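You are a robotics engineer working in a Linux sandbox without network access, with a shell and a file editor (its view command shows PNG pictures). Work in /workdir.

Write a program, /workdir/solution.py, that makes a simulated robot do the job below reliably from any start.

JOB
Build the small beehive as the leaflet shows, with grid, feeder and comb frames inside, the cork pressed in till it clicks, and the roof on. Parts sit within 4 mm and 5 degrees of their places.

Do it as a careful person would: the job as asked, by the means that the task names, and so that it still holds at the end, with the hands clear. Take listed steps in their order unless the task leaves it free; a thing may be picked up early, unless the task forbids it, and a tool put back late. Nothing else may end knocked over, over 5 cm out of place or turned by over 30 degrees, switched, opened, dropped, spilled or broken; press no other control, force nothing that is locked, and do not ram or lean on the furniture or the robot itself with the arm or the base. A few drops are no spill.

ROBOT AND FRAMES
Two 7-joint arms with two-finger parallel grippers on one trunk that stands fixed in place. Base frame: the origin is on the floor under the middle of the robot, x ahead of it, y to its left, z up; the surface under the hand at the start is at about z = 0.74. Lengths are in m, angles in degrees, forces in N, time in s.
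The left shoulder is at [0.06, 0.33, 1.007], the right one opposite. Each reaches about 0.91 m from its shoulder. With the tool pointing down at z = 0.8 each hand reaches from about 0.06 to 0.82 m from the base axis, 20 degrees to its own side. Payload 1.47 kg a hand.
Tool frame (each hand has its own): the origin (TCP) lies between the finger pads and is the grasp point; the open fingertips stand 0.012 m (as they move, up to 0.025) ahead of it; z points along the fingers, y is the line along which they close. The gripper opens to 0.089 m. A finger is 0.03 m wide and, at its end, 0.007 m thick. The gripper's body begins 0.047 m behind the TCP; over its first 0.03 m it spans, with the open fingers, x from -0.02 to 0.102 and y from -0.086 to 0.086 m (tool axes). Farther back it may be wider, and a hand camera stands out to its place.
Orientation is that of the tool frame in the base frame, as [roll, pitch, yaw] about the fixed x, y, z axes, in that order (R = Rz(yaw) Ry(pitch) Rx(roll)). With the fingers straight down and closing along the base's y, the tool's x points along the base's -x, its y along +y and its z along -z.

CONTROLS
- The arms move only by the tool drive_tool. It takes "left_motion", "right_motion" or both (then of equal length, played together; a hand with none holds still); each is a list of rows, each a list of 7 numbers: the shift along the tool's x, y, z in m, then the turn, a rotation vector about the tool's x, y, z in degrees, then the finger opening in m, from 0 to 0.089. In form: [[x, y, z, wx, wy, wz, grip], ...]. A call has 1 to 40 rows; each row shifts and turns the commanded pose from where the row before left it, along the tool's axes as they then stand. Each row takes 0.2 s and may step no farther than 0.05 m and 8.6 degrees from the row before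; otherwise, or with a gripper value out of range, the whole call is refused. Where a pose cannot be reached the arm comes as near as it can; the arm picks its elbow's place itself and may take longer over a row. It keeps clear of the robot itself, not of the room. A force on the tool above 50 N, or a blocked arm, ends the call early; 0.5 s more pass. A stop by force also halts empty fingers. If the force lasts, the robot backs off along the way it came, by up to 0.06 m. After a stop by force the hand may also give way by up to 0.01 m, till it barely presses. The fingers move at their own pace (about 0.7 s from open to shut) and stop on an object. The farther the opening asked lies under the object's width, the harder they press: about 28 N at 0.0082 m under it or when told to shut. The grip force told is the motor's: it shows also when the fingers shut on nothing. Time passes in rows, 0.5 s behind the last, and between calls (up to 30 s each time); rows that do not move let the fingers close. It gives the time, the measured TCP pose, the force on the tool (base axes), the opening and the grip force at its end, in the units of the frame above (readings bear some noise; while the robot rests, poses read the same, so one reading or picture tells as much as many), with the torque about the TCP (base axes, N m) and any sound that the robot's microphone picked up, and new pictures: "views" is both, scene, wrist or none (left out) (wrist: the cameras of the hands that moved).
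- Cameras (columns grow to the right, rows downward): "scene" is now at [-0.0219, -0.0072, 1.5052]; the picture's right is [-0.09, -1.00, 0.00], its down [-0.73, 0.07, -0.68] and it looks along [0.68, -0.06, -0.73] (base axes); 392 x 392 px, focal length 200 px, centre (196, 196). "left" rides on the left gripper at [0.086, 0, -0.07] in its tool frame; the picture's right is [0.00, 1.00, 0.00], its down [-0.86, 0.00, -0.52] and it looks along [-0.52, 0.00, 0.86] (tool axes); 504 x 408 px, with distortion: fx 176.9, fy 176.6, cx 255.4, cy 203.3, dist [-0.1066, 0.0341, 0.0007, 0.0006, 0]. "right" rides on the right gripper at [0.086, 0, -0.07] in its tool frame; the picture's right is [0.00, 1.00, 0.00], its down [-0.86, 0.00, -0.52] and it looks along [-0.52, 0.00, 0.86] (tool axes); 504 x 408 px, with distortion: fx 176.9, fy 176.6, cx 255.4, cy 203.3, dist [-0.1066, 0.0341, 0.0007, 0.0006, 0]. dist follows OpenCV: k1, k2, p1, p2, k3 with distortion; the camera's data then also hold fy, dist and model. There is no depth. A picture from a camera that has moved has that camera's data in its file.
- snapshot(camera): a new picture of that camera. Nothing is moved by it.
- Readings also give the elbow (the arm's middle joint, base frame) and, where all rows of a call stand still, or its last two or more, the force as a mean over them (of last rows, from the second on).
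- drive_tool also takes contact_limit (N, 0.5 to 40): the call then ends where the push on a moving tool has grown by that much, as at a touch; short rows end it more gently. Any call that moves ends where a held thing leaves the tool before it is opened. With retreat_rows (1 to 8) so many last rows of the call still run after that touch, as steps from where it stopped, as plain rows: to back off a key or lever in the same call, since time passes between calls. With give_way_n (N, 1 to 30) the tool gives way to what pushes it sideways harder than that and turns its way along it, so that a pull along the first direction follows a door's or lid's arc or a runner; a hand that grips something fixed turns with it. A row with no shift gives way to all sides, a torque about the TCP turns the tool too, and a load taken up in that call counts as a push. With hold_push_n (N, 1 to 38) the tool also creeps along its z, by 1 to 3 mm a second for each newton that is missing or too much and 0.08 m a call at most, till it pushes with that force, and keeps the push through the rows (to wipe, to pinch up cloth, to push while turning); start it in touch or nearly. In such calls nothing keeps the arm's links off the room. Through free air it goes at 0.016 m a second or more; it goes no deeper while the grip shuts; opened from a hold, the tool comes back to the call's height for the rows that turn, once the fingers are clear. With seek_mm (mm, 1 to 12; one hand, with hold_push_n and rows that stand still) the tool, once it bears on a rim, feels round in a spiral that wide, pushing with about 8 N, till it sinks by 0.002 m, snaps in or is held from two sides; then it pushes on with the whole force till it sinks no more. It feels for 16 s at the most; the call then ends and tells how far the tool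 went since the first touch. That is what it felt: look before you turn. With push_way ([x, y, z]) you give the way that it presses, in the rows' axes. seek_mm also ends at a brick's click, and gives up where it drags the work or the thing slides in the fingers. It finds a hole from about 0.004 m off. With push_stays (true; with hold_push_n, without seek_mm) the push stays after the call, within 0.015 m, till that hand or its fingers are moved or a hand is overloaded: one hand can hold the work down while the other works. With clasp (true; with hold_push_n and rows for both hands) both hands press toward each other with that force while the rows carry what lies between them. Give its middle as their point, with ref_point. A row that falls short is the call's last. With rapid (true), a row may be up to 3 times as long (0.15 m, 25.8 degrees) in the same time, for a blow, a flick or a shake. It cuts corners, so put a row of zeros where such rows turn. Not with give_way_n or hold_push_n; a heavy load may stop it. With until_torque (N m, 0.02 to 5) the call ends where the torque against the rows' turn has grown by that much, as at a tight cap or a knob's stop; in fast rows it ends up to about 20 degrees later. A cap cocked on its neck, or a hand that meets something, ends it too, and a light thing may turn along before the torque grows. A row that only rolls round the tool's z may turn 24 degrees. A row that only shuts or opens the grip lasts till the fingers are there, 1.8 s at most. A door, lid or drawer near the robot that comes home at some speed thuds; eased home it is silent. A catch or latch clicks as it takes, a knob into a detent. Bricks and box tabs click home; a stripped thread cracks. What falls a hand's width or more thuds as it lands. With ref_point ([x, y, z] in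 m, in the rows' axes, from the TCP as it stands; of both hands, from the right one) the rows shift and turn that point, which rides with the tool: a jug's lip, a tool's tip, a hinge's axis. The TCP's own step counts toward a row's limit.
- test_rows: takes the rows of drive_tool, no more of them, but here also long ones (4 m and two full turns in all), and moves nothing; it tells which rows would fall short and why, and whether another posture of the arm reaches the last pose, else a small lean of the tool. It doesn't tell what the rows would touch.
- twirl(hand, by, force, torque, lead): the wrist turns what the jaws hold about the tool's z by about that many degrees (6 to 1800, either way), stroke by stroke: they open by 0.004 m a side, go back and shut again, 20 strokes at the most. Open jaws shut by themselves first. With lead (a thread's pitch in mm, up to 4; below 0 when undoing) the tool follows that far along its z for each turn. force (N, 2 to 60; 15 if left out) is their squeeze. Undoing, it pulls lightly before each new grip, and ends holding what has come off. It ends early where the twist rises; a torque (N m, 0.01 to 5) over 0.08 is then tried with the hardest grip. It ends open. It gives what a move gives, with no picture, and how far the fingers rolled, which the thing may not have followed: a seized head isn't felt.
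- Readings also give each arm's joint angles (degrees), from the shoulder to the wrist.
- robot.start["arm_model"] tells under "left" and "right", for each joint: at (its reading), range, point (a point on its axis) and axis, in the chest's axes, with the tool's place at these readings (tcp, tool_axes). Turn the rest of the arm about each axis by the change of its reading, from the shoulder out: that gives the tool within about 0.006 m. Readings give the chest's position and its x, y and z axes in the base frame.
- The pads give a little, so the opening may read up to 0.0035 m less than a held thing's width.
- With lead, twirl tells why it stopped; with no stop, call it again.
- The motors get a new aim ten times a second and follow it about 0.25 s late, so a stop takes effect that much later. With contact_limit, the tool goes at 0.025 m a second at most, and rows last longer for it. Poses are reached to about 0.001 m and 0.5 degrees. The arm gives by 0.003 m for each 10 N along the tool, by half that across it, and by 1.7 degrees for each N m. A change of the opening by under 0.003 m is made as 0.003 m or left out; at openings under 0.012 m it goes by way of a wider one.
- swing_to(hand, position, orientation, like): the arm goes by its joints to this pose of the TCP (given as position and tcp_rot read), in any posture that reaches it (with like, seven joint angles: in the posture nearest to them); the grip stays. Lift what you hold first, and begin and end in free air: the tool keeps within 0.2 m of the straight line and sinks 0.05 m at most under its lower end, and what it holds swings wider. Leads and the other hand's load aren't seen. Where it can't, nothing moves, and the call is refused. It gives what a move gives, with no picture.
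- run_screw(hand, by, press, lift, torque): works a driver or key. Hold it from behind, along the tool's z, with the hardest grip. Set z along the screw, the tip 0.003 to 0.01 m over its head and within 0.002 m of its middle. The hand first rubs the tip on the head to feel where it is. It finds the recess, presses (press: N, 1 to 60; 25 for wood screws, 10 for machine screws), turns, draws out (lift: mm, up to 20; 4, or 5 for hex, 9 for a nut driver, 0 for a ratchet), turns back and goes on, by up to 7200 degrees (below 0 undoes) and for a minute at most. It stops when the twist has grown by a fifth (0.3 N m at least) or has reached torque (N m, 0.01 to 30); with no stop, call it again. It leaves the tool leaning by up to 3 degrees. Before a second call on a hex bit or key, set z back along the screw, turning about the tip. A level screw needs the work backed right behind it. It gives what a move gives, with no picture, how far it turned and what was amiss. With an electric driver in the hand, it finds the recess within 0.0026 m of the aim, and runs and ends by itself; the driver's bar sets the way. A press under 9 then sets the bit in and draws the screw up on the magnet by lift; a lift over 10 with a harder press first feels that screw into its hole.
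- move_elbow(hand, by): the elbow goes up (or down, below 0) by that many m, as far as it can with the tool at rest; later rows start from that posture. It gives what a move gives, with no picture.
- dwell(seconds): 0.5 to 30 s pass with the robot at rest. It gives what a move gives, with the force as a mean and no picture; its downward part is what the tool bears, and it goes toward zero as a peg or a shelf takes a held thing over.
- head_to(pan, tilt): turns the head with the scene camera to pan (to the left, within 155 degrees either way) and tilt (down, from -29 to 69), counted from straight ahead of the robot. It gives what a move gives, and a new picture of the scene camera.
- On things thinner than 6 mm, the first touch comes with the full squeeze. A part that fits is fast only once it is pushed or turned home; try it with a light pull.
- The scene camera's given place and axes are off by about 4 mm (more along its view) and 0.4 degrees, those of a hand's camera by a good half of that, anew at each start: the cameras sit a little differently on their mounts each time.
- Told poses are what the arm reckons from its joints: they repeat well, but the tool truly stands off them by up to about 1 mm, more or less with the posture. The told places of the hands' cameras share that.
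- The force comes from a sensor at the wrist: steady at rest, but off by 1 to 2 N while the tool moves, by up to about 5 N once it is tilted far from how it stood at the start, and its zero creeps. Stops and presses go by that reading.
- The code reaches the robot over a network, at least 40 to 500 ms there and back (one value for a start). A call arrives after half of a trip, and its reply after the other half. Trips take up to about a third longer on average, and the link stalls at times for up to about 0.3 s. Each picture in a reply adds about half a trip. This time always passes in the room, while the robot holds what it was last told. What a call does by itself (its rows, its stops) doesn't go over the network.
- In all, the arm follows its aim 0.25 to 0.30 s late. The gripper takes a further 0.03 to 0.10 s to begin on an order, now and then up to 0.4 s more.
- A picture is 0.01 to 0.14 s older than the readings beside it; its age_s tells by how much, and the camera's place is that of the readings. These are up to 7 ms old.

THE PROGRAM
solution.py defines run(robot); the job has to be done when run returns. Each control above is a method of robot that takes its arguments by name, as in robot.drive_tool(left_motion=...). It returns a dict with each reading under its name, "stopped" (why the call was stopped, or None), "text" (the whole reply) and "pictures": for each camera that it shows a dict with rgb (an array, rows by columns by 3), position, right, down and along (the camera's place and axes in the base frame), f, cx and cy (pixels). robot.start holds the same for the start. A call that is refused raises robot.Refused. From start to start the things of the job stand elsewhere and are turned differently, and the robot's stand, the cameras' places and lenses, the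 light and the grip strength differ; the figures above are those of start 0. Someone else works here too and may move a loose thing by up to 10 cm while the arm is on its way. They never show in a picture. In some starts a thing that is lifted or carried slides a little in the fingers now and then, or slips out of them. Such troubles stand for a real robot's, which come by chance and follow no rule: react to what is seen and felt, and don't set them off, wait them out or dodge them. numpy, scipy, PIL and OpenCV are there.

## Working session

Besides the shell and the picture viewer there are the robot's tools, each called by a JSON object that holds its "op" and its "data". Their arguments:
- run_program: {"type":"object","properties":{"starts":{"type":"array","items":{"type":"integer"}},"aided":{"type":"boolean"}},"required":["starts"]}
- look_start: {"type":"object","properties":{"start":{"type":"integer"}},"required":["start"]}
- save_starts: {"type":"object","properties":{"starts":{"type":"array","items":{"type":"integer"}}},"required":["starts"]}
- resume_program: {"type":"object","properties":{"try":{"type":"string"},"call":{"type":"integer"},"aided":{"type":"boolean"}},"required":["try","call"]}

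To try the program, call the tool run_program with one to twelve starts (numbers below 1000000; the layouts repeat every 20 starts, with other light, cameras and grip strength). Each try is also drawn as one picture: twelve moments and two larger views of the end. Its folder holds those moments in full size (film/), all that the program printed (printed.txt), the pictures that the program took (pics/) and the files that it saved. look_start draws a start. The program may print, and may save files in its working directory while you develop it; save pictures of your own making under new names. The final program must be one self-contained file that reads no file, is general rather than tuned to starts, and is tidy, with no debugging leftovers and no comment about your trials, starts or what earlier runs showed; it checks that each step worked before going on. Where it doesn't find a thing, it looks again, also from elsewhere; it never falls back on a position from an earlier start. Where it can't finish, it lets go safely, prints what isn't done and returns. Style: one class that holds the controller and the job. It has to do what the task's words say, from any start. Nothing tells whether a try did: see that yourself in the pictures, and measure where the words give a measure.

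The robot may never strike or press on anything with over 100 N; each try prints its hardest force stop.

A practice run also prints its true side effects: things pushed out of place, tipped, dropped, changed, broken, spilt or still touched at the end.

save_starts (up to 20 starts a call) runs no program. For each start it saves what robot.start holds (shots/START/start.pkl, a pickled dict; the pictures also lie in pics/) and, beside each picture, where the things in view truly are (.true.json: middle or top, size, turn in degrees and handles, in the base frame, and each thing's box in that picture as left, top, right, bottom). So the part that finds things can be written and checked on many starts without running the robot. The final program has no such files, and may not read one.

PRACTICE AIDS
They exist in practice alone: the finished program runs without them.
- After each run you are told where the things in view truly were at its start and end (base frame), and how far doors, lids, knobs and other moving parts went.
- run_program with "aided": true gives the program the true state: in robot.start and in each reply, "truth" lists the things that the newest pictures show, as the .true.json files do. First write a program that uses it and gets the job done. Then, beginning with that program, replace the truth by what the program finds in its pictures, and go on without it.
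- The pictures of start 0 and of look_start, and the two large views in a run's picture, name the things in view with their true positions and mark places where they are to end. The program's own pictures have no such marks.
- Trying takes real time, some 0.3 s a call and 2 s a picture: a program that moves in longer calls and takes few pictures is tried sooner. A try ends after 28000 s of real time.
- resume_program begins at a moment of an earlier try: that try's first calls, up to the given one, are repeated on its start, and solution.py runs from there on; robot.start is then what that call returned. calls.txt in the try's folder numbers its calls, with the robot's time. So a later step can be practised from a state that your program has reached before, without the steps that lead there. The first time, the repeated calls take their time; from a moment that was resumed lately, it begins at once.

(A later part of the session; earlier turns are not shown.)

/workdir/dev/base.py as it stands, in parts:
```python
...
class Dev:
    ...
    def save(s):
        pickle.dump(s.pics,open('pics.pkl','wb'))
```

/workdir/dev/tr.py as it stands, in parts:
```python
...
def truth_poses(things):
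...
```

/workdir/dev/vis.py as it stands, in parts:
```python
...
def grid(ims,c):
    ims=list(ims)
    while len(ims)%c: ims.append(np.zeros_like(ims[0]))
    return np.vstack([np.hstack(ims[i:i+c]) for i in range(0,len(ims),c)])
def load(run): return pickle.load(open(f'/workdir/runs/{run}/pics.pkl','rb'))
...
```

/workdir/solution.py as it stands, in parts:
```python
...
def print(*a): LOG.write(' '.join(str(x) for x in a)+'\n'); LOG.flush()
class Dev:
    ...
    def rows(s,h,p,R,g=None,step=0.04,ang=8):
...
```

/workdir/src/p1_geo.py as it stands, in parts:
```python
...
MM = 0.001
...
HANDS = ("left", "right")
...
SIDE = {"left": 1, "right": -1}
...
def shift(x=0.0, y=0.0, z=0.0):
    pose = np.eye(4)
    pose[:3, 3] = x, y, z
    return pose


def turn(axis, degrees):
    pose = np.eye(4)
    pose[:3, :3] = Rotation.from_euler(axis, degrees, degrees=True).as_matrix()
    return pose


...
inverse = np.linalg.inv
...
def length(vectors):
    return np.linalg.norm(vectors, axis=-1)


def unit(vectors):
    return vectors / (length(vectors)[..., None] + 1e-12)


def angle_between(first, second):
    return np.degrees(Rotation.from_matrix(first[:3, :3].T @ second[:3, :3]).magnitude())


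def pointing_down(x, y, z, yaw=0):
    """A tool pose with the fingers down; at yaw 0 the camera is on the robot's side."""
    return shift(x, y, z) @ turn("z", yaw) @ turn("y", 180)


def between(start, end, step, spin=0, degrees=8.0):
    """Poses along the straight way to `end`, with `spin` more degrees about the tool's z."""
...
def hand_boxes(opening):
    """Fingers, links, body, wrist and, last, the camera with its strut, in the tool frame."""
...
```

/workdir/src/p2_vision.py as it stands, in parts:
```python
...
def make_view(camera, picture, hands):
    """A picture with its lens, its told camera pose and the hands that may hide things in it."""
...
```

View /workdir/view/a.png

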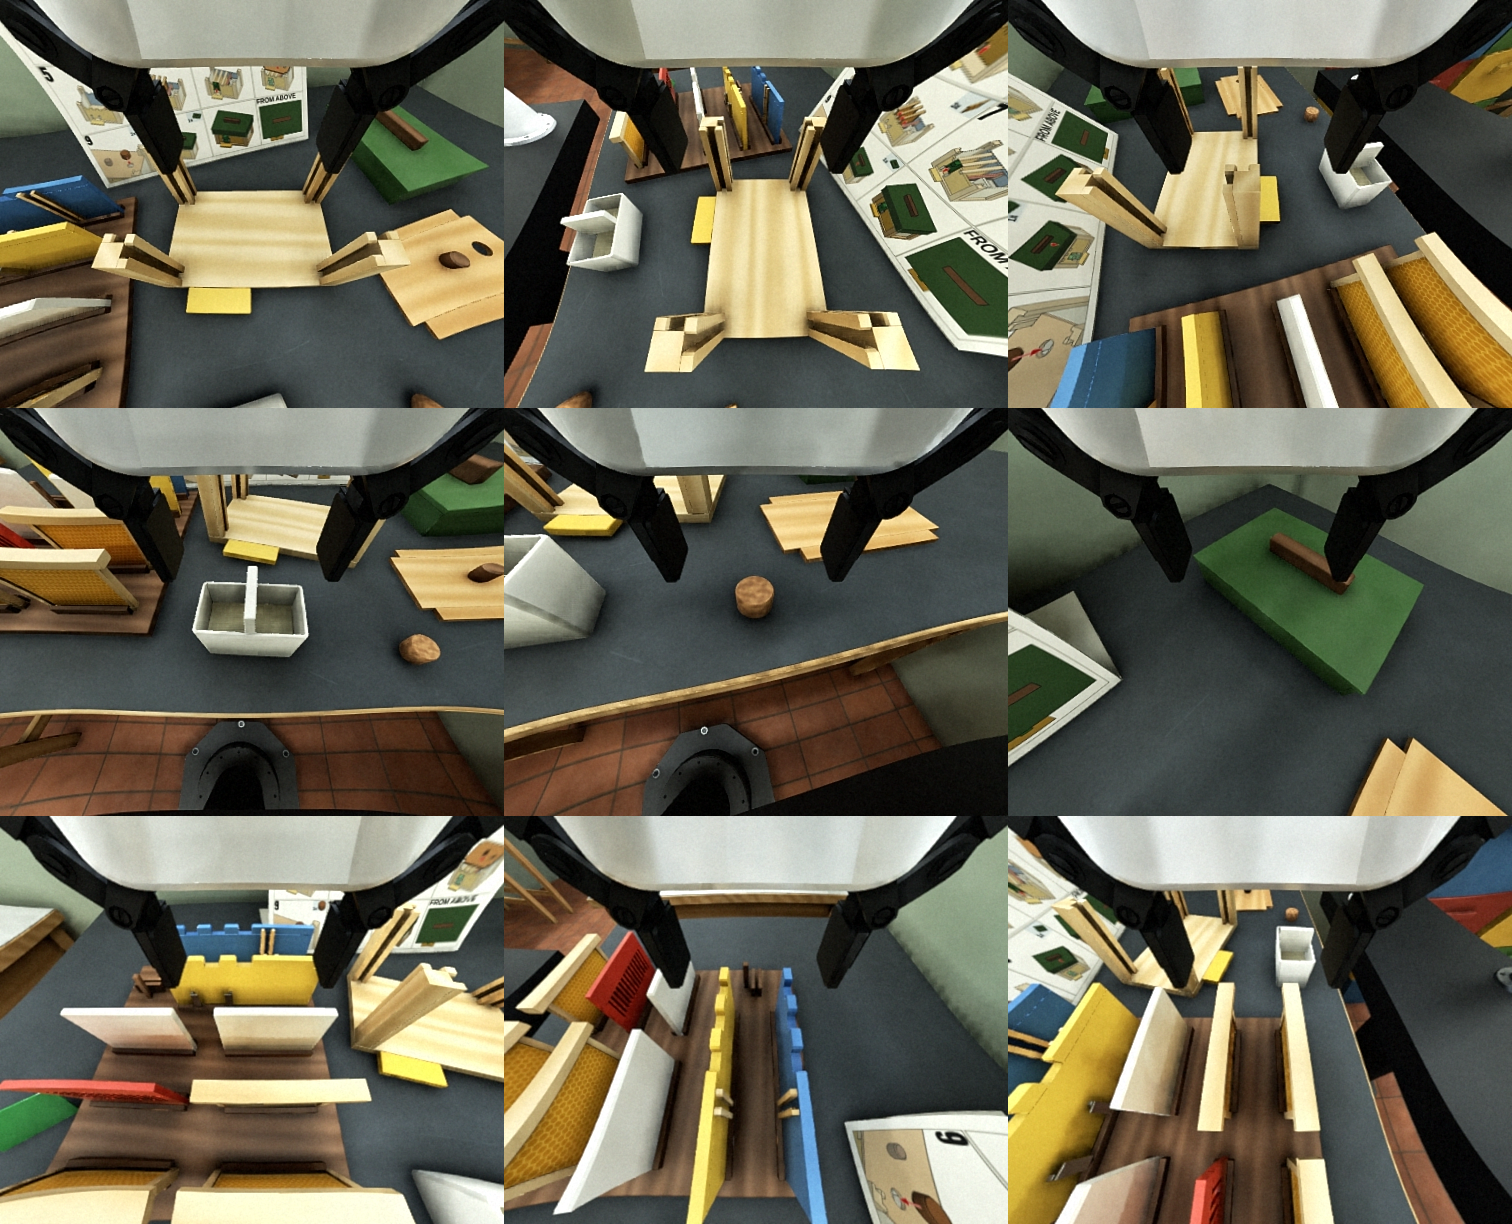

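View /workdir/view/b.png

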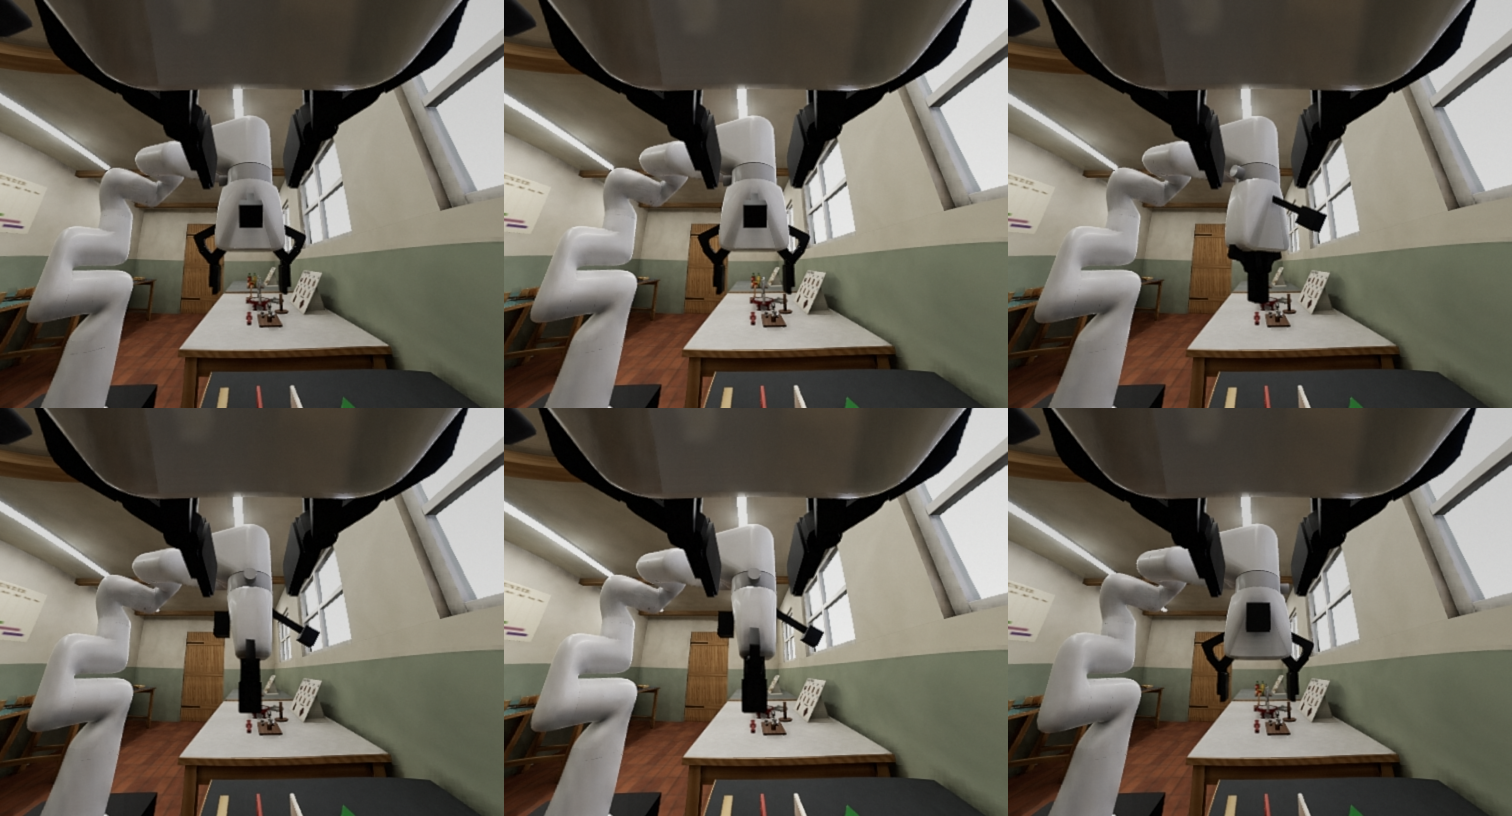

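View /workdir/view/l0.png

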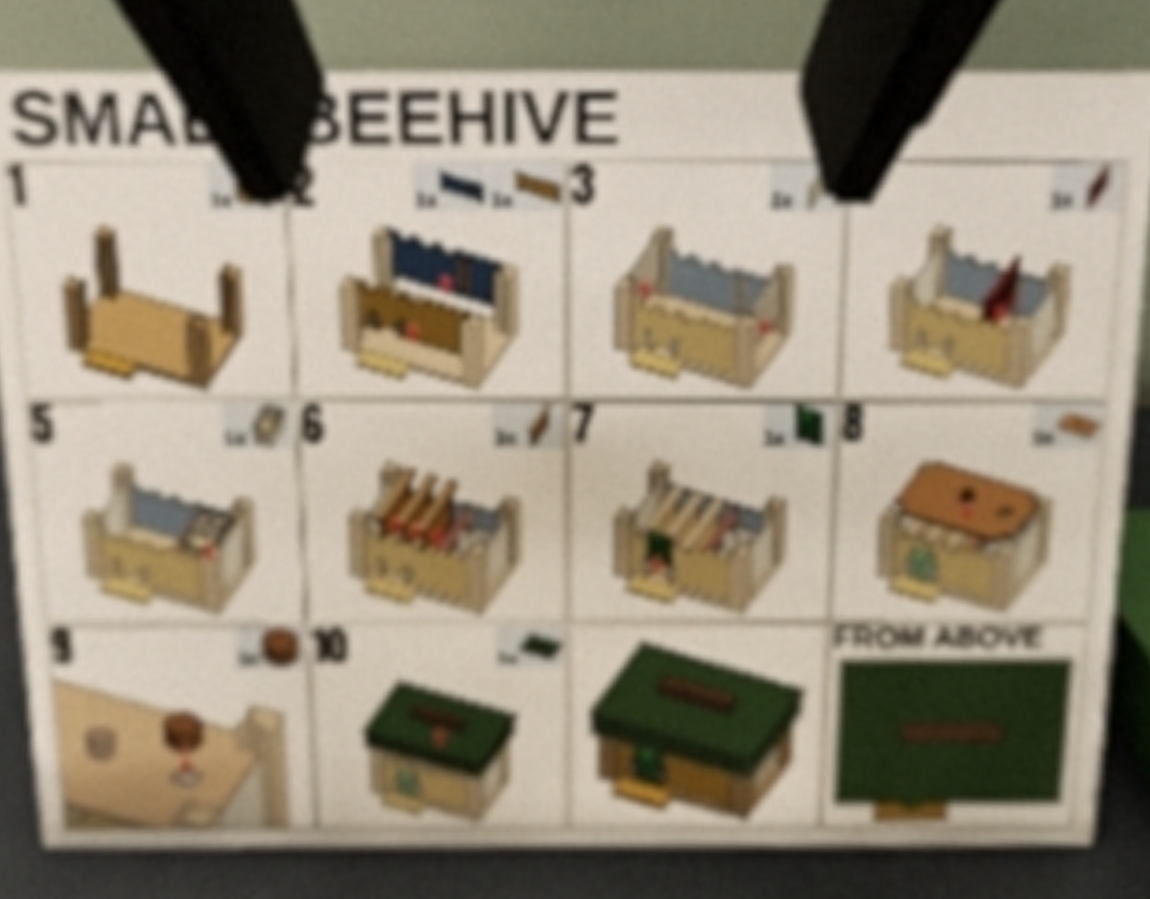

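```bash
cd /workdir && cat > src/p3_plan.py <<'E'
# ------------------------------------------------------------------------------------- planning

UPPER_ARM, FOREARM, WRIST_OFFSET, WRIST_TO_TCP = 0.2977, 0.3512, 0.076, 0.247
UP = np.array([0.0, 0.0, 1.0])


def shoulder(hand):
    return np.array([0.06, 0.33 * SIDE[hand], 1.007])


def dot(first, second):
    return (first * second).sum(-1, keepdims=True)


def angle_about(axis, first, second):
    return np.arctan2(dot(np.cross(first, second), axis), dot(first, second))


def posture(hand, tools):
    """The elbow-up arm for each tool pose: joint angles, reach to spare, elbow and wrist."""
    axis = tools[..., :3, 2]
    hub = forearm = tools[..., :3, 3] - WRIST_TO_TCP * axis - shoulder(hand)
    for _ in range(3):
        hinge = unit(np.cross(forearm, axis))
        wrist = hub - WRIST_OFFSET * np.cross(axis, hinge)
        span, ahead = length(wrist)[..., None], unit(wrist * [1, 1, 0])
        upper, lower = (np.arccos(wrist[..., 2:] / span) + sign * np.arccos(
            np.clip((near ** 2 + span ** 2 - far ** 2) / (2 * near * span), -1, 1))
            for sign, near, far in ((-1, UPPER_ARM, FOREARM), (1, FOREARM, UPPER_ARM)))
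        elbow = UPPER_ARM * (ahead * np.sin(upper) + UP * np.cos(upper))
        upper, lower = upper - np.radians(10.16), lower + np.radians(12.75)
        forearm = ahead * np.sin(lower) + UP * np.cos(lower)
    joints = np.concatenate([
        angle_about(UP, np.array([1, 0, 0]), ahead), upper, 0 * upper, lower - upper,
        angle_about(forearm, np.cross(UP, ahead), hinge), angle_about(hinge, forearm, axis),
        angle_about(axis, np.cross(axis, hinge), tools[..., :3, 0])], axis=-1)
    joints[..., ::2] *= -SIDE[hand]
    return {"joints": np.degrees(joints), "spare": UPPER_ARM + FOREARM - span[..., 0],
            "elbow": elbow + shoulder(hand), "wrist": wrist + shoulder(hand)}
E
cat > dev/e5.py <<'E'
import pickle
LOG=open('log.txt','w')
def log(*a): LOG.write(' '.join(str(x) for x in a)+'\n'); LOG.flush()
def run(robot):
    S={'r':robot.start}; pics=[]
    def tool(h):
        T=shift(*S['r'][h+'_position']); T[:3,:3]=Rotation.from_euler('xyz',S['r'][h+'_tcp_rot'],degrees=True).as_matrix(); return T
    def rep(h,T,tag):
        r=S['r']; log(tag,h,r['time_s'],np.round((tool(h)[:3,3]-T[:3,3])*1000,1),round(angle_between(T,tool(h)),2),r[h+'_joint angles'],np.round(posture(h,T)['joints']),np.round(posture(h,T)['spare'],4),r['stopped'],r[h+'_force'])
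    def swing(h,T):
        try: S['r']=robot.swing_to(hand=h,position=T[:3,3].tolist(),orientation=Rotation.from_matrix(T[:3,:3]).as_euler('xyz',degrees=True).tolist(),like=np.clip(posture(h,T)['joints'],-170,170).tolist())
        except robot.Refused as e: log('REFUSED',e)
        rep(h,T,'swing')
    def go(h,T,step=0.03,**k):
        P=[tool(h)]+between(tool(h),T,step); rows=[]
        for a,b in zip(P,P[1:]):
            d=inverse(a)@b; rows.append([*map(float,d[:3,3]),*map(float,Rotation.from_matrix(d[:3,:3]).as_rotvec(degrees=True)),0.089])
        S['r']=robot.drive_tool(**{h+'_motion':rows},**k); rep(h,T,'rows')
    def snap(c,r=None):
        r=r or robot.snapshot(camera=c); p=r['pictures'][c]; p['truth']=r.get('truth'); p['cam']=c; p['tools']={h:tool(h) for h in HANDS}; pics.append(p)
    park={h:pointing_down(0.25,0.62*SIDE[h],1.06,-60*SIDE[h]) for h in HANDS}
    for h in HANDS: swing(h,park[h])
    snap('scene',robot.head_to(pan=0,tilt=52))
    for h in HANDS:
        s=SIDE[h]
        for x,y,yaw in ((0.40,0.42,-45),(0.60,0.36,-135),(0.58,0.05,135),(0.42,0.02,20)):
            swing(h,pointing_down(x,y*s,1.0,yaw*s)); snap(h)
        swing(h,park[h])
    pickle.dump(pics,open('pics.pkl','wb'))
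    if abs(robot.start['left_position'][1]-0.62)<0.05:
        h='right'
        T=pointing_down(0.55,-0.1,1.06,-90); swing(h,T)
        for i in range(3): go(h,T)
        for z in (0.03,0.035,0.04,0.045,0.05): go(h,shift(z=-z)@T,contact_limit=4)
        T=shift(z=-0.05)@T
        for d in (0.3,0.6,0.9,0.6,0.3,0): go(h,shift(d*MM,0,0)@T)
        for d in (0.3,0.6,0.9,0.6,0.3,0): go(h,shift(0,d*MM,0)@T)
        go(h,shift(z=-0.08)@T,contact_limit=3); log(S['r']['text'])
        go(h,shift(z=0.05)@T)
        swing(h,pointing_down(0.45,0.25,1.06,90)@turn('y',-35))
        swing(h,pointing_down(0.45,0.25,1.06,-90)@turn('y',35))
        swing(h,pointing_down(0.42,0,1.06,-90)@turn('y',55))
        swing(h,pointing_down(0.42,0,1.06,90)@turn('y',-55))
        swing(h,pointing_down(0.5,-0.33,1.06,0))
        swing(h,pointing_down(0.5,-0.33,1.06,-3))
        T=pointing_down(0.68,-0.45,1.0,90); swing(h,T)
        for d in (0.02,0.03,0.035,0.04,0.045,0.05): go(h,shift(d)@T)
        log(S['r']['text'])
E
cat src/p1_geo.py src/p3_plan.py dev/e5.py > solution.py && python3 -c "
exec(open('src/p1_geo.py').read()); exec(open('src/p3_plan.py').read())
print(posture('left',pointing_down(.4048,.2239,1.0685,0))); print((pointing_down(0.45,0.25,1.06,90)@turn('y',-35)).round(2))"
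```

```text
{'joints': array([ 1.71038967e+01, -2.29635313e+01,  0.00000000e+00,  1.22742657e+02,
       -1.49344769e-15,  8.02208745e+01, -1.62896103e+02]), 'spare': np.float64(0.22906941136719194), 'elbow': array([-0.0030551 ,  0.34940298,  1.2972979 ]), 'wrist': array([0.33216125, 0.246252  , 1.3155    ])}
[[-0.   -1.    0.    0.45]
 [-0.82  0.    0.57  0.25]
 [-0.57  0.   -0.82  1.06]
 [ 0.    0.    0.    1.  ]]
```

{"op": "run_program", "data": {"starts": [2,4,9,11,19], "aided": true}}

```text
start 2: the program ran to its end; ended at 104 s after 57 calls; force stops 0; side effects: none; picture: runs/007_start2/film.png
truly, at the start (base frame, m): hive floor middle [0.715, -0.077, 0.807], turned -94.0 degrees; yellow hive wall middle [0.725, 0.187, 0.8], turned -94.0 degrees; blue hive wall middle [0.788, 0.183, 0.8], turned -94.0 degrees; white hive wall middle [0.664, 0.306, 0.8], turned -94.0 degrees; white hive wall middle [0.654, 0.158, 0.8], turned -94.0 degrees; red queen grid middle [0.598, 0.311, 0.799], turned -94.0 degrees; comb frame middle [0.588, 0.163, 0.796], turned -94.0 degrees; comb frame middle [0.532, 0.315, 0.796], turned -94.0 degrees; comb frame middle [0.522, 0.168, 0.796], turned -94.0 degrees; green entrance gate middle [0.47, 0.222, 0.745], turned -4.0 degrees; bee feeder middle [0.528, -0.117, 0.782], turned 140.0 degrees; inner cover middle [0.508, -0.421, 0.753], turned -91.0 degrees; hive roof middle [0.701, -0.409, 0.775], turned -102.0 degrees; cork middle [0.469, -0.261, 0.752], turned 20.0 degrees
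truly, at the end (base frame, m): hive floor middle [0.715, -0.077, 0.807], turned -94.0 degrees; yellow hive wall middle [0.725, 0.187, 0.8], turned -94.0 degrees; blue hive wall middle [0.788, 0.183, 0.8], turned -94.0 degrees; white hive wall middle [0.664, 0.306, 0.8], turned -94.0 degrees; white hive wall middle [0.654, 0.158, 0.8], turned -94.0 degrees; red queen grid middle [0.598, 0.311, 0.799], turned -94.0 degrees; comb frame middle [0.588, 0.163, 0.796], turned -94.0 degrees; comb frame middle [0.532, 0.315, 0.796], turned -94.0 degrees; comb frame middle [0.522, 0.168, 0.796], turned -94.0 degrees; green entrance gate middle [0.47, 0.222, 0.745], turned -4.0 degrees; bee feeder middle [0.528, -0.117, 0.782], turned 140.0 degrees; inner cover middle [0.508, -0.421, 0.753], turned -91.0 degrees; hive roof middle [0.701, -0.409, 0.775], turned -102.0 degrees; cork middle [0.469, -0.261, 0.752], turned 20.0 degrees; leaflet middle [0.954, -0.113, 0.873], turned -89.0 degrees

start 4: the program ran to its end; ended at 42 s after 21 calls; force stops 0; side effects: none; picture: runs/007_start4/film.png
truly, at the start (base frame, m): hive floor middle [0.586, -0.088, 0.807], turned -4.0 degrees; yellow hive wall middle [0.682, 0.172, 0.8], turned -88.0 degrees; blue hive wall middle [0.745, 0.175, 0.8], turned -88.0 degrees; white hive wall middle [0.609, 0.284, 0.8], turned -88.0 degrees; white hive wall middle [0.614, 0.136, 0.8], turned -88.0 degrees; red queen grid middle [0.543, 0.281, 0.799], turned -88.0 degrees; comb frame middle [0.548, 0.134, 0.796], turned -88.0 degrees; comb frame middle [0.477, 0.279, 0.796], turned -88.0 degrees; comb frame middle [0.482, 0.131, 0.796], turned -88.0 degrees; bee feeder middle [0.394, -0.187, 0.782], turned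 161.0 degrees; inner cover middle [0.446, -0.393, 0.753], turned -86.0 degrees; hive roof middle [0.698, -0.439, 0.775], turned 175.0 degrees; cork middle [0.74, -0.17, 0.752], turned 167.0 degrees; panel board middle [0.612, 0.21, 0.771], turned -88.0 degrees
truly, at the end (base frame, m): hive floor middle [0.586, -0.088, 0.807], turned -4.0 degrees; yellow hive wall middle [0.682, 0.172, 0.8], turned -88.0 degrees; blue hive wall middle [0.745, 0.175, 0.8], turned -88.0 degrees; white hive wall middle [0.609, 0.284, 0.8], turned -88.0 degrees; white hive wall middle [0.614, 0.136, 0.8], turned -88.0 degrees; red queen grid middle [0.543, 0.281, 0.799], turned -88.0 degrees; comb frame middle [0.548, 0.134, 0.796], turned -88.0 degrees; comb frame middle [0.477, 0.279, 0.796], turned -88.0 degrees; comb frame middle [0.482, 0.131, 0.796], turned -88.0 degrees; bee feeder middle [0.394, -0.187, 0.782], turned 161.0 degrees; inner cover middle [0.446, -0.393, 0.753], turned -86.0 degrees; hive roof middle [0.698, -0.439, 0.775], turned 175.0 degrees; cork middle [0.74, -0.17, 0.752], turned 167.0 degrees

start 9: the program ran to its end; ended at 43 s after 21 calls; force stops 0; side effects: none; picture: runs/007_start9/film.png
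truly, at the start (base frame, m): hive floor middle [0.509, -0.044, 0.807], turned -98.0 degrees; yellow hive wall middle [0.551, 0.249, 0.8], turned -100.0 degrees; blue hive wall middle [0.613, 0.238, 0.8], turned -100.0 degrees; white hive wall middle [0.503, 0.373, 0.8], turned -100.0 degrees; white hive wall middle [0.477, 0.228, 0.8], turned -100.0 degrees; red queen grid middle [0.438, 0.385, 0.799], turned -100.0 degrees; comb frame middle [0.412, 0.239, 0.796], turned -100.0 degrees; comb frame middle [0.373, 0.397, 0.796], turned -100.0 degrees; comb frame middle [0.347, 0.251, 0.796], turned -100.0 degrees; green entrance gate middle [0.695, 0.349, 0.754], turned 152.0 degrees; bee feeder middle [0.345, -0.067, 0.782], turned -7.0 degrees; inner cover middle [0.39, -0.361, 0.753], turned -70.0 degrees; hive roof middle [0.594, -0.383, 0.775], turned 92.0 degrees; cork middle [0.668, -0.023, 0.752], turned 84.0 degrees; panel board middle [0.49, 0.301, 0.771], turned -100.0 degrees
truly, at the end (base frame, m): hive floor middle [0.509, -0.044, 0.807], turned -98.0 degrees; yellow hive wall middle [0.551, 0.249, 0.8], turned -100.0 degrees; blue hive wall middle [0.613, 0.238, 0.8], turned -100.0 degrees; white hive wall middle [0.503, 0.373, 0.8], turned -100.0 degrees; white hive wall middle [0.477, 0.228, 0.8], turned -100.0 degrees; red queen grid middle [0.438, 0.385, 0.799], turned -100.0 degrees; comb frame middle [0.412, 0.239, 0.796], turned -100.0 degrees; comb frame middle [0.373, 0.397, 0.796], turned -100.0 degrees; comb frame middle [0.347, 0.251, 0.796], turned -100.0 degrees; bee feeder middle [0.345, -0.067, 0.782], turned -7.0 degrees; inner cover middle [0.39, -0.361, 0.753], turned -70.0 degrees; hive roof middle [0.594, -0.383, 0.775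], turned 92.0 degrees; cork middle [0.668, -0.023, 0.752], turned 84.0 degrees

start 11: the program ran to its end; ended at 41 s after 21 calls; force stops 0; side effects: none; picture: runs/007_start11/film.png
truly, at the start (base frame, m): hive floor middle [0.647, -0.112, 0.807], turned 84.0 degrees; yellow hive wall middle [0.632, 0.176, 0.8], turned -84.0 degrees; blue hive wall middle [0.695, 0.183, 0.8], turned -84.0 degrees; white hive wall middle [0.551, 0.282, 0.8], turned -84.0 degrees; white hive wall middle [0.567, 0.134, 0.8], turned -84.0 degrees; red queen grid middle [0.485, 0.275, 0.799], turned -84.0 degrees; comb frame middle [0.501, 0.127, 0.796], turned -84.0 degrees; comb frame middle [0.419, 0.267, 0.796], turned -84.0 degrees; comb frame middle [0.435, 0.12, 0.796], turned -84.0 degrees; green entrance gate middle [0.729, 0.061, 0.754], turned -69.0 degrees; bee feeder middle [0.473, -0.071, 0.782], turned 13.0 degrees; inner cover middle [0.439, -0.434, 0.753], turned -90.0 degrees; hive roof middle [0.735, -0.462, 0.775], turned 22.0 degrees; cork middle [0.499, -0.177, 0.752], turned 110.0 degrees; panel board middle [0.559, 0.208, 0.771], turned -84.0 degrees
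truly, at the end (base frame, m): hive floor middle [0.647, -0.112, 0.807], turned 84.0 degrees; yellow hive wall middle [0.632, 0.176, 0.8], turned -84.0 degrees; blue hive wall middle [0.695, 0.183, 0.8], turned -84.0 degrees; white hive wall middle [0.551, 0.282, 0.8], turned -84.0 degrees; white hive wall middle [0.567, 0.134, 0.8], turned -84.0 degrees; red queen grid middle [0.485, 0.275, 0.799], turned -84.0 degrees; comb frame middle [0.501, 0.127, 0.796], turned -84.0 degrees; comb frame middle [0.419, 0.267, 0.796], turned -84.0 degrees; comb frame middle [0.435, 0.12, 0.796], turned -84.0 degrees; green entrance gate middle [0.729, 0.061, 0.754], turned -69.0 degrees; bee feeder middle [0.473, -0.071, 0.782], turned 13.0 degrees; inner cover middle [0.439, -0.434, 0.753], turned -90.0 degrees; hive roof middle [0.735, -0.462, 0.775], turned 22.0 degrees; cork middle [0.499, -0.177, 0.752], turned 110.0 degrees

start 19: the program ran to its end; ended at 43 s after 21 calls; force stops 0; side effects: none; picture: runs/007_start19/film.png
truly, at the start (base frame, m): hive floor middle [0.482, -0.029, 0.807], turned -91.0 degrees; yellow hive wall middle [0.519, 0.22, 0.8], turned -93.0 degrees; blue hive wall middle [0.582, 0.217, 0.8], turned -93.0 degrees; white hive wall middle [0.456, 0.338, 0.8], turned -93.0 degrees; white hive wall middle [0.448, 0.19, 0.8], turned -93.0 degrees; red queen grid middle [0.39, 0.341, 0.799], turned -93.0 degrees; comb frame middle [0.382, 0.194, 0.796], turned -93.0 degrees; comb frame middle [0.324, 0.345, 0.796], turned -93.0 degrees; comb frame middle [0.316, 0.197, 0.796], turned -93.0 degrees; bee feeder middle [0.303, -0.166, 0.782], turned 73.0 degrees; inner cover middle [0.354, -0.372, 0.753], turned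 -100.0 degrees; hive roof middle [0.57, -0.431, 0.775], turned -84.0 degrees; cork middle [0.244, 0.11, 0.752], turned 133.0 degrees; panel board middle [0.452, 0.264, 0.771], turned -93.0 degrees; leaflet middle [0.754, -0.049, 0.873], turned -91.0 degrees
truly, at the end (base frame, m): hive floor middle [0.482, -0.029, 0.807], turned -91.0 degrees; yellow hive wall middle [0.519, 0.22, 0.8], turned -93.0 degrees; blue hive wall middle [0.582, 0.217, 0.8], turned -93.0 degrees; white hive wall middle [0.456, 0.338, 0.8], turned -93.0 degrees; white hive wall middle [0.448, 0.19, 0.8], turned -93.0 degrees; red queen grid middle [0.39, 0.341, 0.799], turned -93.0 degrees; comb frame middle [0.382, 0.194, 0.796], turned -93.0 degrees; comb frame middle [0.324, 0.345, 0.796], turned -93.0 degrees; comb frame middle [0.316, 0.197, 0.796], turned -93.0 degrees; bee feeder middle [0.303, -0.166, 0.782], turned 73.0 degrees; inner cover middle [0.354, -0.372, 0.753], turned -100.0 degrees; hive roof middle [0.57, -0.431, 0.775], turned -84.0 degrees; cork middle [0.244, 0.11, 0.752], turned 133.0 degrees
```

```bash
cd /workdir && grep -v '^left_\|^chest\|^head\|^right_' runs/007_start2/log.txt | sed 's/  */ /g' | cut -c1-190; cat >> dev/tr.py <<'E'
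def pic_view(p):
    c=p['cam']; W=p.get('widths',{h:0.089 for h in HANDS})
    return make_view(c,p,[(p['tools'][h],hand_boxes(W[h])[:-2] if h==c else hand_boxes(W[h])) for h in HANDS])
def survey(run,n=9):
    P=vis.load(run)[:n]
    return [pic_view(p) for p in P],truth_poses(sum([p['truth'] or [] for p in P],[]))
E
cd dev && python3 -c "
from tr import *
P=vis.load('007_start4')
import cv2
vis.save('a',vis.grid([cv2.resize(P[0]['rgb'],(504,408))]+[p['rgb'][::-1,::-1] for p in P[1:]],3))
for s in (4,19):
  print([t for p in vis.load(f'007_start{s}') for t in p['truth'] if 'gate' in t['name'] or 'leaf' in t['name']][:3])
"
```

```text
swing left 2.2 [-0.2 -0.1 0.2] 0.36 [-55.7, -25.9, -0.9, 126.5, -0.3, 79.3, 63.8] [-57. -26. 0. 126. 0. 79. 63.] 0.2448 None [0.0, -0.1, 0.2]
swing right 7.0 [-0.7 -0.1 -0.1] 0.25 [-55.3, -26.0, -1.4, 126.6, -0.4, 79.3, 63.7] [-57. -26. -0. 126. 0. 79. 63.] 0.2448 None [0.1, 0.3, -0.2]
swing left 10.4 [ 0. -0.3 -0.6] 0.32 [-15.8, -24.1, 1.0, 134.9, 0.2, 69.3, 120.2] [-15. -24. 0. 135. 0. 69. 120.] 0.2834 None [-0.1, 0.2, -0.1]
swing left 13.1 [ 0.4 -0.7 0.2] 0.25 [-5.6, 12.7, 2.9, 95.7, -0.9, 71.6, 42.6] [-3. 13. -0. 96. 0. 72. 42.] 0.1258 None [-0.2, 0.1, 0.3]
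swing left 15.2 [ 0.1 -0.7 -0.1] 0.33 [27.6, 23.1, 1.1, 81.2, -0.7, 75.5, -16.3] [ 28. 23. -0. 81. -0. 76. -17.] 0.0811 None [0.0, 0.3, 0.1]
swing left 18.3 [ 0.1 0.1 -0.3] 0.35 [34.1, -0.3, 6.7, 111.9, 0.0, 68.1, -119.5] [ 41. -0. 0. 112. -0. 69. -119.] 0.1832 None [0.0, -0.1, -0.3]
swing left 22.9 [-0.5 0.3 -0.1] 0.22 [-54.3, -25.6, -2.0, 126.1, -0.9, 79.7, 64.0] [-57. -26. 0. 126. 0. 79. 63.] 0.2448 None [0.1, 0.0, 0.2]
swing right 24.9 [ 0.4 0.6 -0.4] 0.33 [-15.5, -23.9, 0.6, 134.7, 0.4, 69.5, 120.0] [-15. -24. -0. 135. 0. 69. 120.] 0.2834 None [0.0, 0.0, -0.1]
swing right 27.6 [0.2 0. 0. ] 0.14 [-5.5, 12.5, 2.6, 95.9, -0.6, 71.4, 42.2] [-3. 13. 0. 96. 0. 72. 42.] 0.1258 None [-0.1, 0.0, 0.2]
swing right 30.6 [ 0.2 -0.9 -0.2] 0.25 [27.4, 23.1, 1.0, 81.2, -0.2, 75.7, -16.8] [ 28. 23. 0. 81. -0. 76. -17.] 0.0811 None [0.1, -0.1, -0.1]
swing right 33.6 [-0.5 -0.6 0.1] 0.25 [34.4, -0.1, 6.2, 111.6, 0.2, 68.7, -119.6] [ 41. -0. -0. 112. -0. 69. -119.] 0.1832 None [0.1, -0.2, -0.2]
swing right 38.2 [-0.4 -0.9 -0.1] 0.33 [-54.9, -25.8, -1.7, 126.4, -0.5, 79.2, 63.5] [-57. -26. -0. 126. 0. 79. 63.] 0.2448 None [0.0, 0.2, -0.2]
swing right 41.6 [-0.2 -0.2 0.1] 0.22 [22.4, 12.4, 3.1, 86.3, -0.5, 81.2, -64.6] [ 25. 13. 0. 86. -0. 81. -65.] 0.0953 None [0.0, -0.2, -0.2]
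rows right 43.2 [0. 0.2 0. ] 0.3 [22.6, 12.7, 3.1, 85.9, -1.0, 81.5, -64.2] [ 25. 13. 0. 86. -0. 81. -65.] 0.0953 None [0.2, -0.1, 0.0]
rows right 44.1 [0.2 0.2 0. ] 0.2 [22.4, 12.5, 3.1, 86.2, -0.5, 81.2, -64.4] [ 25. 13. 0. 86. -0. 81. -65.] 0.0953 None [0.0, 0.1, 0.1]
rows right 44.9 [0. 0.1 0. ] 0.2 [22.4, 12.5, 3.1, 86.2, -0.5, 81.2, -64.4] [ 25. 13. 0. 86. -0. 81. -65.] 0.0953 None [0.1, 0.0, -0.1]
rows right 46.8 [-0.1 -0.3 -0.2] 0.3 [22.4, 12.5, 3.2, 91.0, -1.0, 76.6, -64.2] [ 25. 12. 0. 91. -0. 76. -65.] 0.1109 None [0.0, 0.0, 0.1]
rows right 47.6 [ 0.2 -0.2 0.5] 0.3 [22.4, 12.5, 3.2, 91.7, -1.0, 75.8, -64.2] [ 25. 12. 0. 92. -0. 76. -65.] 0.1134 None [0.0, -0.1, 0.2]
rows right 48.5 [ 0. -0.2 -0.3] 0.22 [22.2, 12.4, 3.3, 92.9, -0.5, 74.7, -64.5] [ 25. 12. 0. 93. -0. 75. -65.] 0.1159 None [0.1, 0.1, 0.1]
rows right 49.4 [ 0. -0.1 0.3] 0.2 [22.1, 12.4, 3.3, 93.6, -0.5, 73.9, -64.5] [ 25. 12. 0. 93. -0. 74. -65.] 0.1183 None [0.1, 0.0, 0.2]
rows right 50.2 [-0.1 0.8 -0.2] 0.2 [22.2, 12.6, 3.3, 94.3, -0.6, 73.0, -64.4] [ 25. 13. 0. 94. -0. 73. -65.] 0.1207 None [0.4, 0.2, 0.2]
rows right 51.1 [-0.6 -0.6 0.2] 0.3 [22.3, 12.6, 3.3, 94.1, -1.0, 73.4, -64.2] [ 25. 13. 0. 94. -0. 73. -65.] 0.1205 None [-0.1, 0.1, 0.0]
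rows right 51.9 [ 0.8 0.8 -0.7] 0.3 [22.3, 13.0, 3.3, 93.7, -1.1, 73.4, -64.1] [ 25. 13. 0. 94. -0. 73. -65.] 0.1202 None [0.0, -0.2, 0.0]
rows right 52.8 [ 0.2 -0.3 0.4] 0.2 [22.1, 12.7, 3.3, 94.0, -0.6, 73.2, -64.5] [ 25. 13. 0. 94. -0. 73. -65.] 0.12 None [0.1, 0.1, 0.1]
rows right 53.6 [-0.4 -0.3 0.4] 0.2 [22.1, 12.5, 3.3, 94.2, -0.6, 73.2, -64.5] [ 25. 13. 0. 94. -0. 73. -65.] 0.1202 None [0.0, 0.0, -0.1]
rows right 54.5 [ 0.1 -0.2 -0.7] 0.2 [22.1, 12.6, 3.3, 94.4, -0.6, 73.0, -64.5] [ 25. 13. 0. 94. -0. 73. -65.] 0.1205 None [0.1, 0.1, 0.0]
rows right 55.3 [ 0.3 -0.1 0.5] 0.3 [22.3, 12.7, 3.4, 93.9, -1.1, 73.5, -64.1] [ 25. 13. 0. 94. -0. 73. -65.] 0.1207 None [0.1, 0.1, -0.1]
rows right 56.4 [-0.1 0.8 0. ] 0.14 [22.2, 12.7, 3.4, 94.2, -0.7, 73.2, -64.3] [ 25. 13. 0. 94. -0. 73. -65.] 0.1206 None [0.2, -0.2, 0.1]
rows right 57.2 [ 0.1 -1.1 -0.7] 0.22 [22.1, 12.6, 3.4, 94.4, -0.6, 73.1, -64.5] [ 25. 13. 0. 94. -0. 73. -65.] 0.1205 None [-0.2, 0.1, -0.1]
rows right 58.1 [0.2 0.3 0.4] 0.3 [22.3, 12.8, 3.4, 93.8, -1.1, 73.5, -64.0] [ 25. 13. 0. 94. -0. 73. -65.] 0.1204 None [0.1, 0.2, 0.0]
rows right 58.9 [0.1 0.6 0.2] 0.32 [22.3, 12.9, 3.4, 93.8, -1.1, 73.6, -64.0] [ 25. 13. 0. 94. -0. 73. -65.] 0.1205 None [0.0, 0.1, 0.0]
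rows right 59.8 [-0.9 -0.3 -0.4] 0.45 [22.2, 12.1, 3.4, 95.1, -0.8, 72.4, -64.3] [ 25. 13. 0. 94. -0. 73. -65.] 0.1206 None [0.0, 0.2, -0.1]
rows right 60.6 [0.6 0.4 0. ] 0.2 [22.1, 12.7, 3.4, 94.1, -0.6, 73.2, -64.5] [ 25. 13. 0. 94. -0. 73. -65.] 0.1207 None [0.2, 0.1, -0.1]
rows right 64.5 [-0.4 -0.8 0. ] 0.22 [21.7, 15.2, 3.7, 103.9, -0.9, 60.9, -64.3] [ 25. 15. 0. 104. -0. 61. -65.] 0.1535 None [0.2, -0.1, 0.0]
time_s: 64.5
right joints allow a turn about the tool's z of: [250.0, -110.0]
rows right 66.2 [-0.2 1. -0.2] 0.32 [21.6, 12.9, 4.4, 85.6, -1.2, 81.8, -63.9] [ 25. 13. 0. 86. -0. 81. -65.] 0.0953 None [-0.1, -0.1, -0.3]
swing right 70.7 [-0.6 0.4 -0.3] 0.14 [50.8, 24.3, -0.1, 81.1, 28.4, 50.0, 126.9] [ 51. 24. 0. 81. 28. 50. 127.] 0.082 None [0.4, 0.2, -0.2]
swing right 75.1 [ 0.2 -0.2 -0.1] 0.2 [49.7, 24.3, 1.1, 81.1, 28.0, 49.9, -53.0] [ 51. 24. 0. 81. 28. 50. -53.] 0.082 None [0.2, 0.1, -0.4]
swing right 76.9 [-0.8 -0.6 0.2] 0.3 [29.9, -14.8, -3.9, 132.4, 64.2, 53.7, -100.7] [ 25. -15. -0. 133. 63. 55. -99.] 0.2736 None [0.1, 0.4, -0.3]
swing right 81.2 [ 0.6 -0.4 0.1] 0.12 [26.4, -14.5, -0.9, 132.2, 64.9, 54.6, 78.5] [ 25. -15. -0. 133. 63. 55. 81.] 0.2736 None [0.4, 0.1, -0.2]
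swing right 84.1 [ 0. -0.1 0.6] 0.14 [-37.6, -9.5, 34.5, 109.9, 5.4, 78.0, 175.3] [ 0. -8. -0. 110. 0. 78. 180.] 0.1772 None [0.1, 0.1, 0.0]
swing right 91.8 [ 0. -0.3 -0.3] 0.14 [14.6, -7.9, -13.5, 110.0, -2.0, 77.6, -175.4] [ -0. -8. -0. 110. -0. 78. -177.] 0.1772 None [0.0, 0.1, -0.1]
swing right 97.6 [0.3 0.1 0.1] 0.3 [-10.4, 33.7, -0.9, 64.9, 0.4, 81.6, 79.1] [-11. 33. 0. 65. 0. 81. 79.] 0.0438 None [-0.1, 0.0, -0.1]
rows right 98.6 [-0.4 0.1 0.1] 0.5 [-10.2, 38.9, -0.8, 56.6, 0.5, 84.2, 78.8] [-11. 40. 0. 55. 0. 85. 79.] 0.0257 None [-0.1, -0.1, -0.1]
rows right 99.6 [ 0.2 -0.1 -0.7] 0.3 [-10.0, 43.9, -0.9, 48.3, 0.5, 88.0, 79.5] [-10. 43. 0. 49. 0. 88. 80.] 0.0166 None [-0.1, 0.0, -0.4]
rows right 100.4 [-0.7 0.1 0.9] 0.17 [-10.0, 45.8, -0.9, 44.8, 0.6, 89.6, 79.5] [-10. 46. 0. 45. 0. 89. 80.] 0.012 None [0.1, 0.2, 0.0]
rows right 101.3 [ 0.7 -0.1 0.1] 0.59 [-10.2, 48.2, -0.7, 40.8, 1.0, 90.7, 79.5] [-10. 48. 0. 40. 0. 91. 80.] 0.0075 None [0.0, -0.1, 0.1]
rows right 102.3 [ 0.4 -0.3 -0.2] 0.33 [-10.0, 53.1, -0.8, 32.2, 0.6, 94.8, 79.3] [-10. 52. 0. 34. 0. 94. 80.] 0.0029 None [-0.3, -0.2, -0.4]
rows right 103.6 [-1.6 1. -1.4] 0.25 [-9.9, 59.0, -0.8, 21.5, 0.6, 99.5, 79.9] [-10. 58. 0. 23. 0. 99. 80.] -0.0017 None [0.1, -0.2, 0.1]
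time_s: 103.6
right joints allow a turn about the tool's z of: [90.0, -250.0]
[{'name': 'green entrance gate', 'centre': [0.798, 0.188, 0.754], 'size': [0.044, 0.024, 0.066], 'yaw': 146.0, 'tilt': 90, 'foot_top_z': [0.729, 0.779]}, {'name': 'green entrance gate', 'centre': [0.798, 0.188, 0.754], 'size': [0.044, 0.024, 0.066], 'yaw': 146.0, 'tilt': 90, 'foot_top_z': [0.729, 0.779]}, {'name': 'leaflet', 'centre': [0.934, -0.1, 0.873], 'size': [0.42, 0.193, 0.265], 'yaw': -91.0, 'tilt': 0, 'foot_top_z': [0.74, 1.005]}]
[{'name': 'green entrance gate', 'centre': [0.64, 0.223, 0.745], 'size': [0.044, 0.024, 0.066], 'yaw': -8.0, 'tilt': 66, 'foot_top_z': [0.721, 0.769]}, {'name': 'green entrance gate', 'centre': [0.64, 0.223, 0.745], 'size': [0.044, 0.024, 0.066], 'yaw': -8.0, 'tilt': 66, 'foot_top_z': [0.721, 0.769]}, {'name': 'leaflet', 'centre': [0.754, -0.049, 0.873], 'size': [0.42, 0.193, 0.265], 'yaw': -91.0, 'tilt': 0, 'foot_top_z': [0.74, 1.005]}]
```

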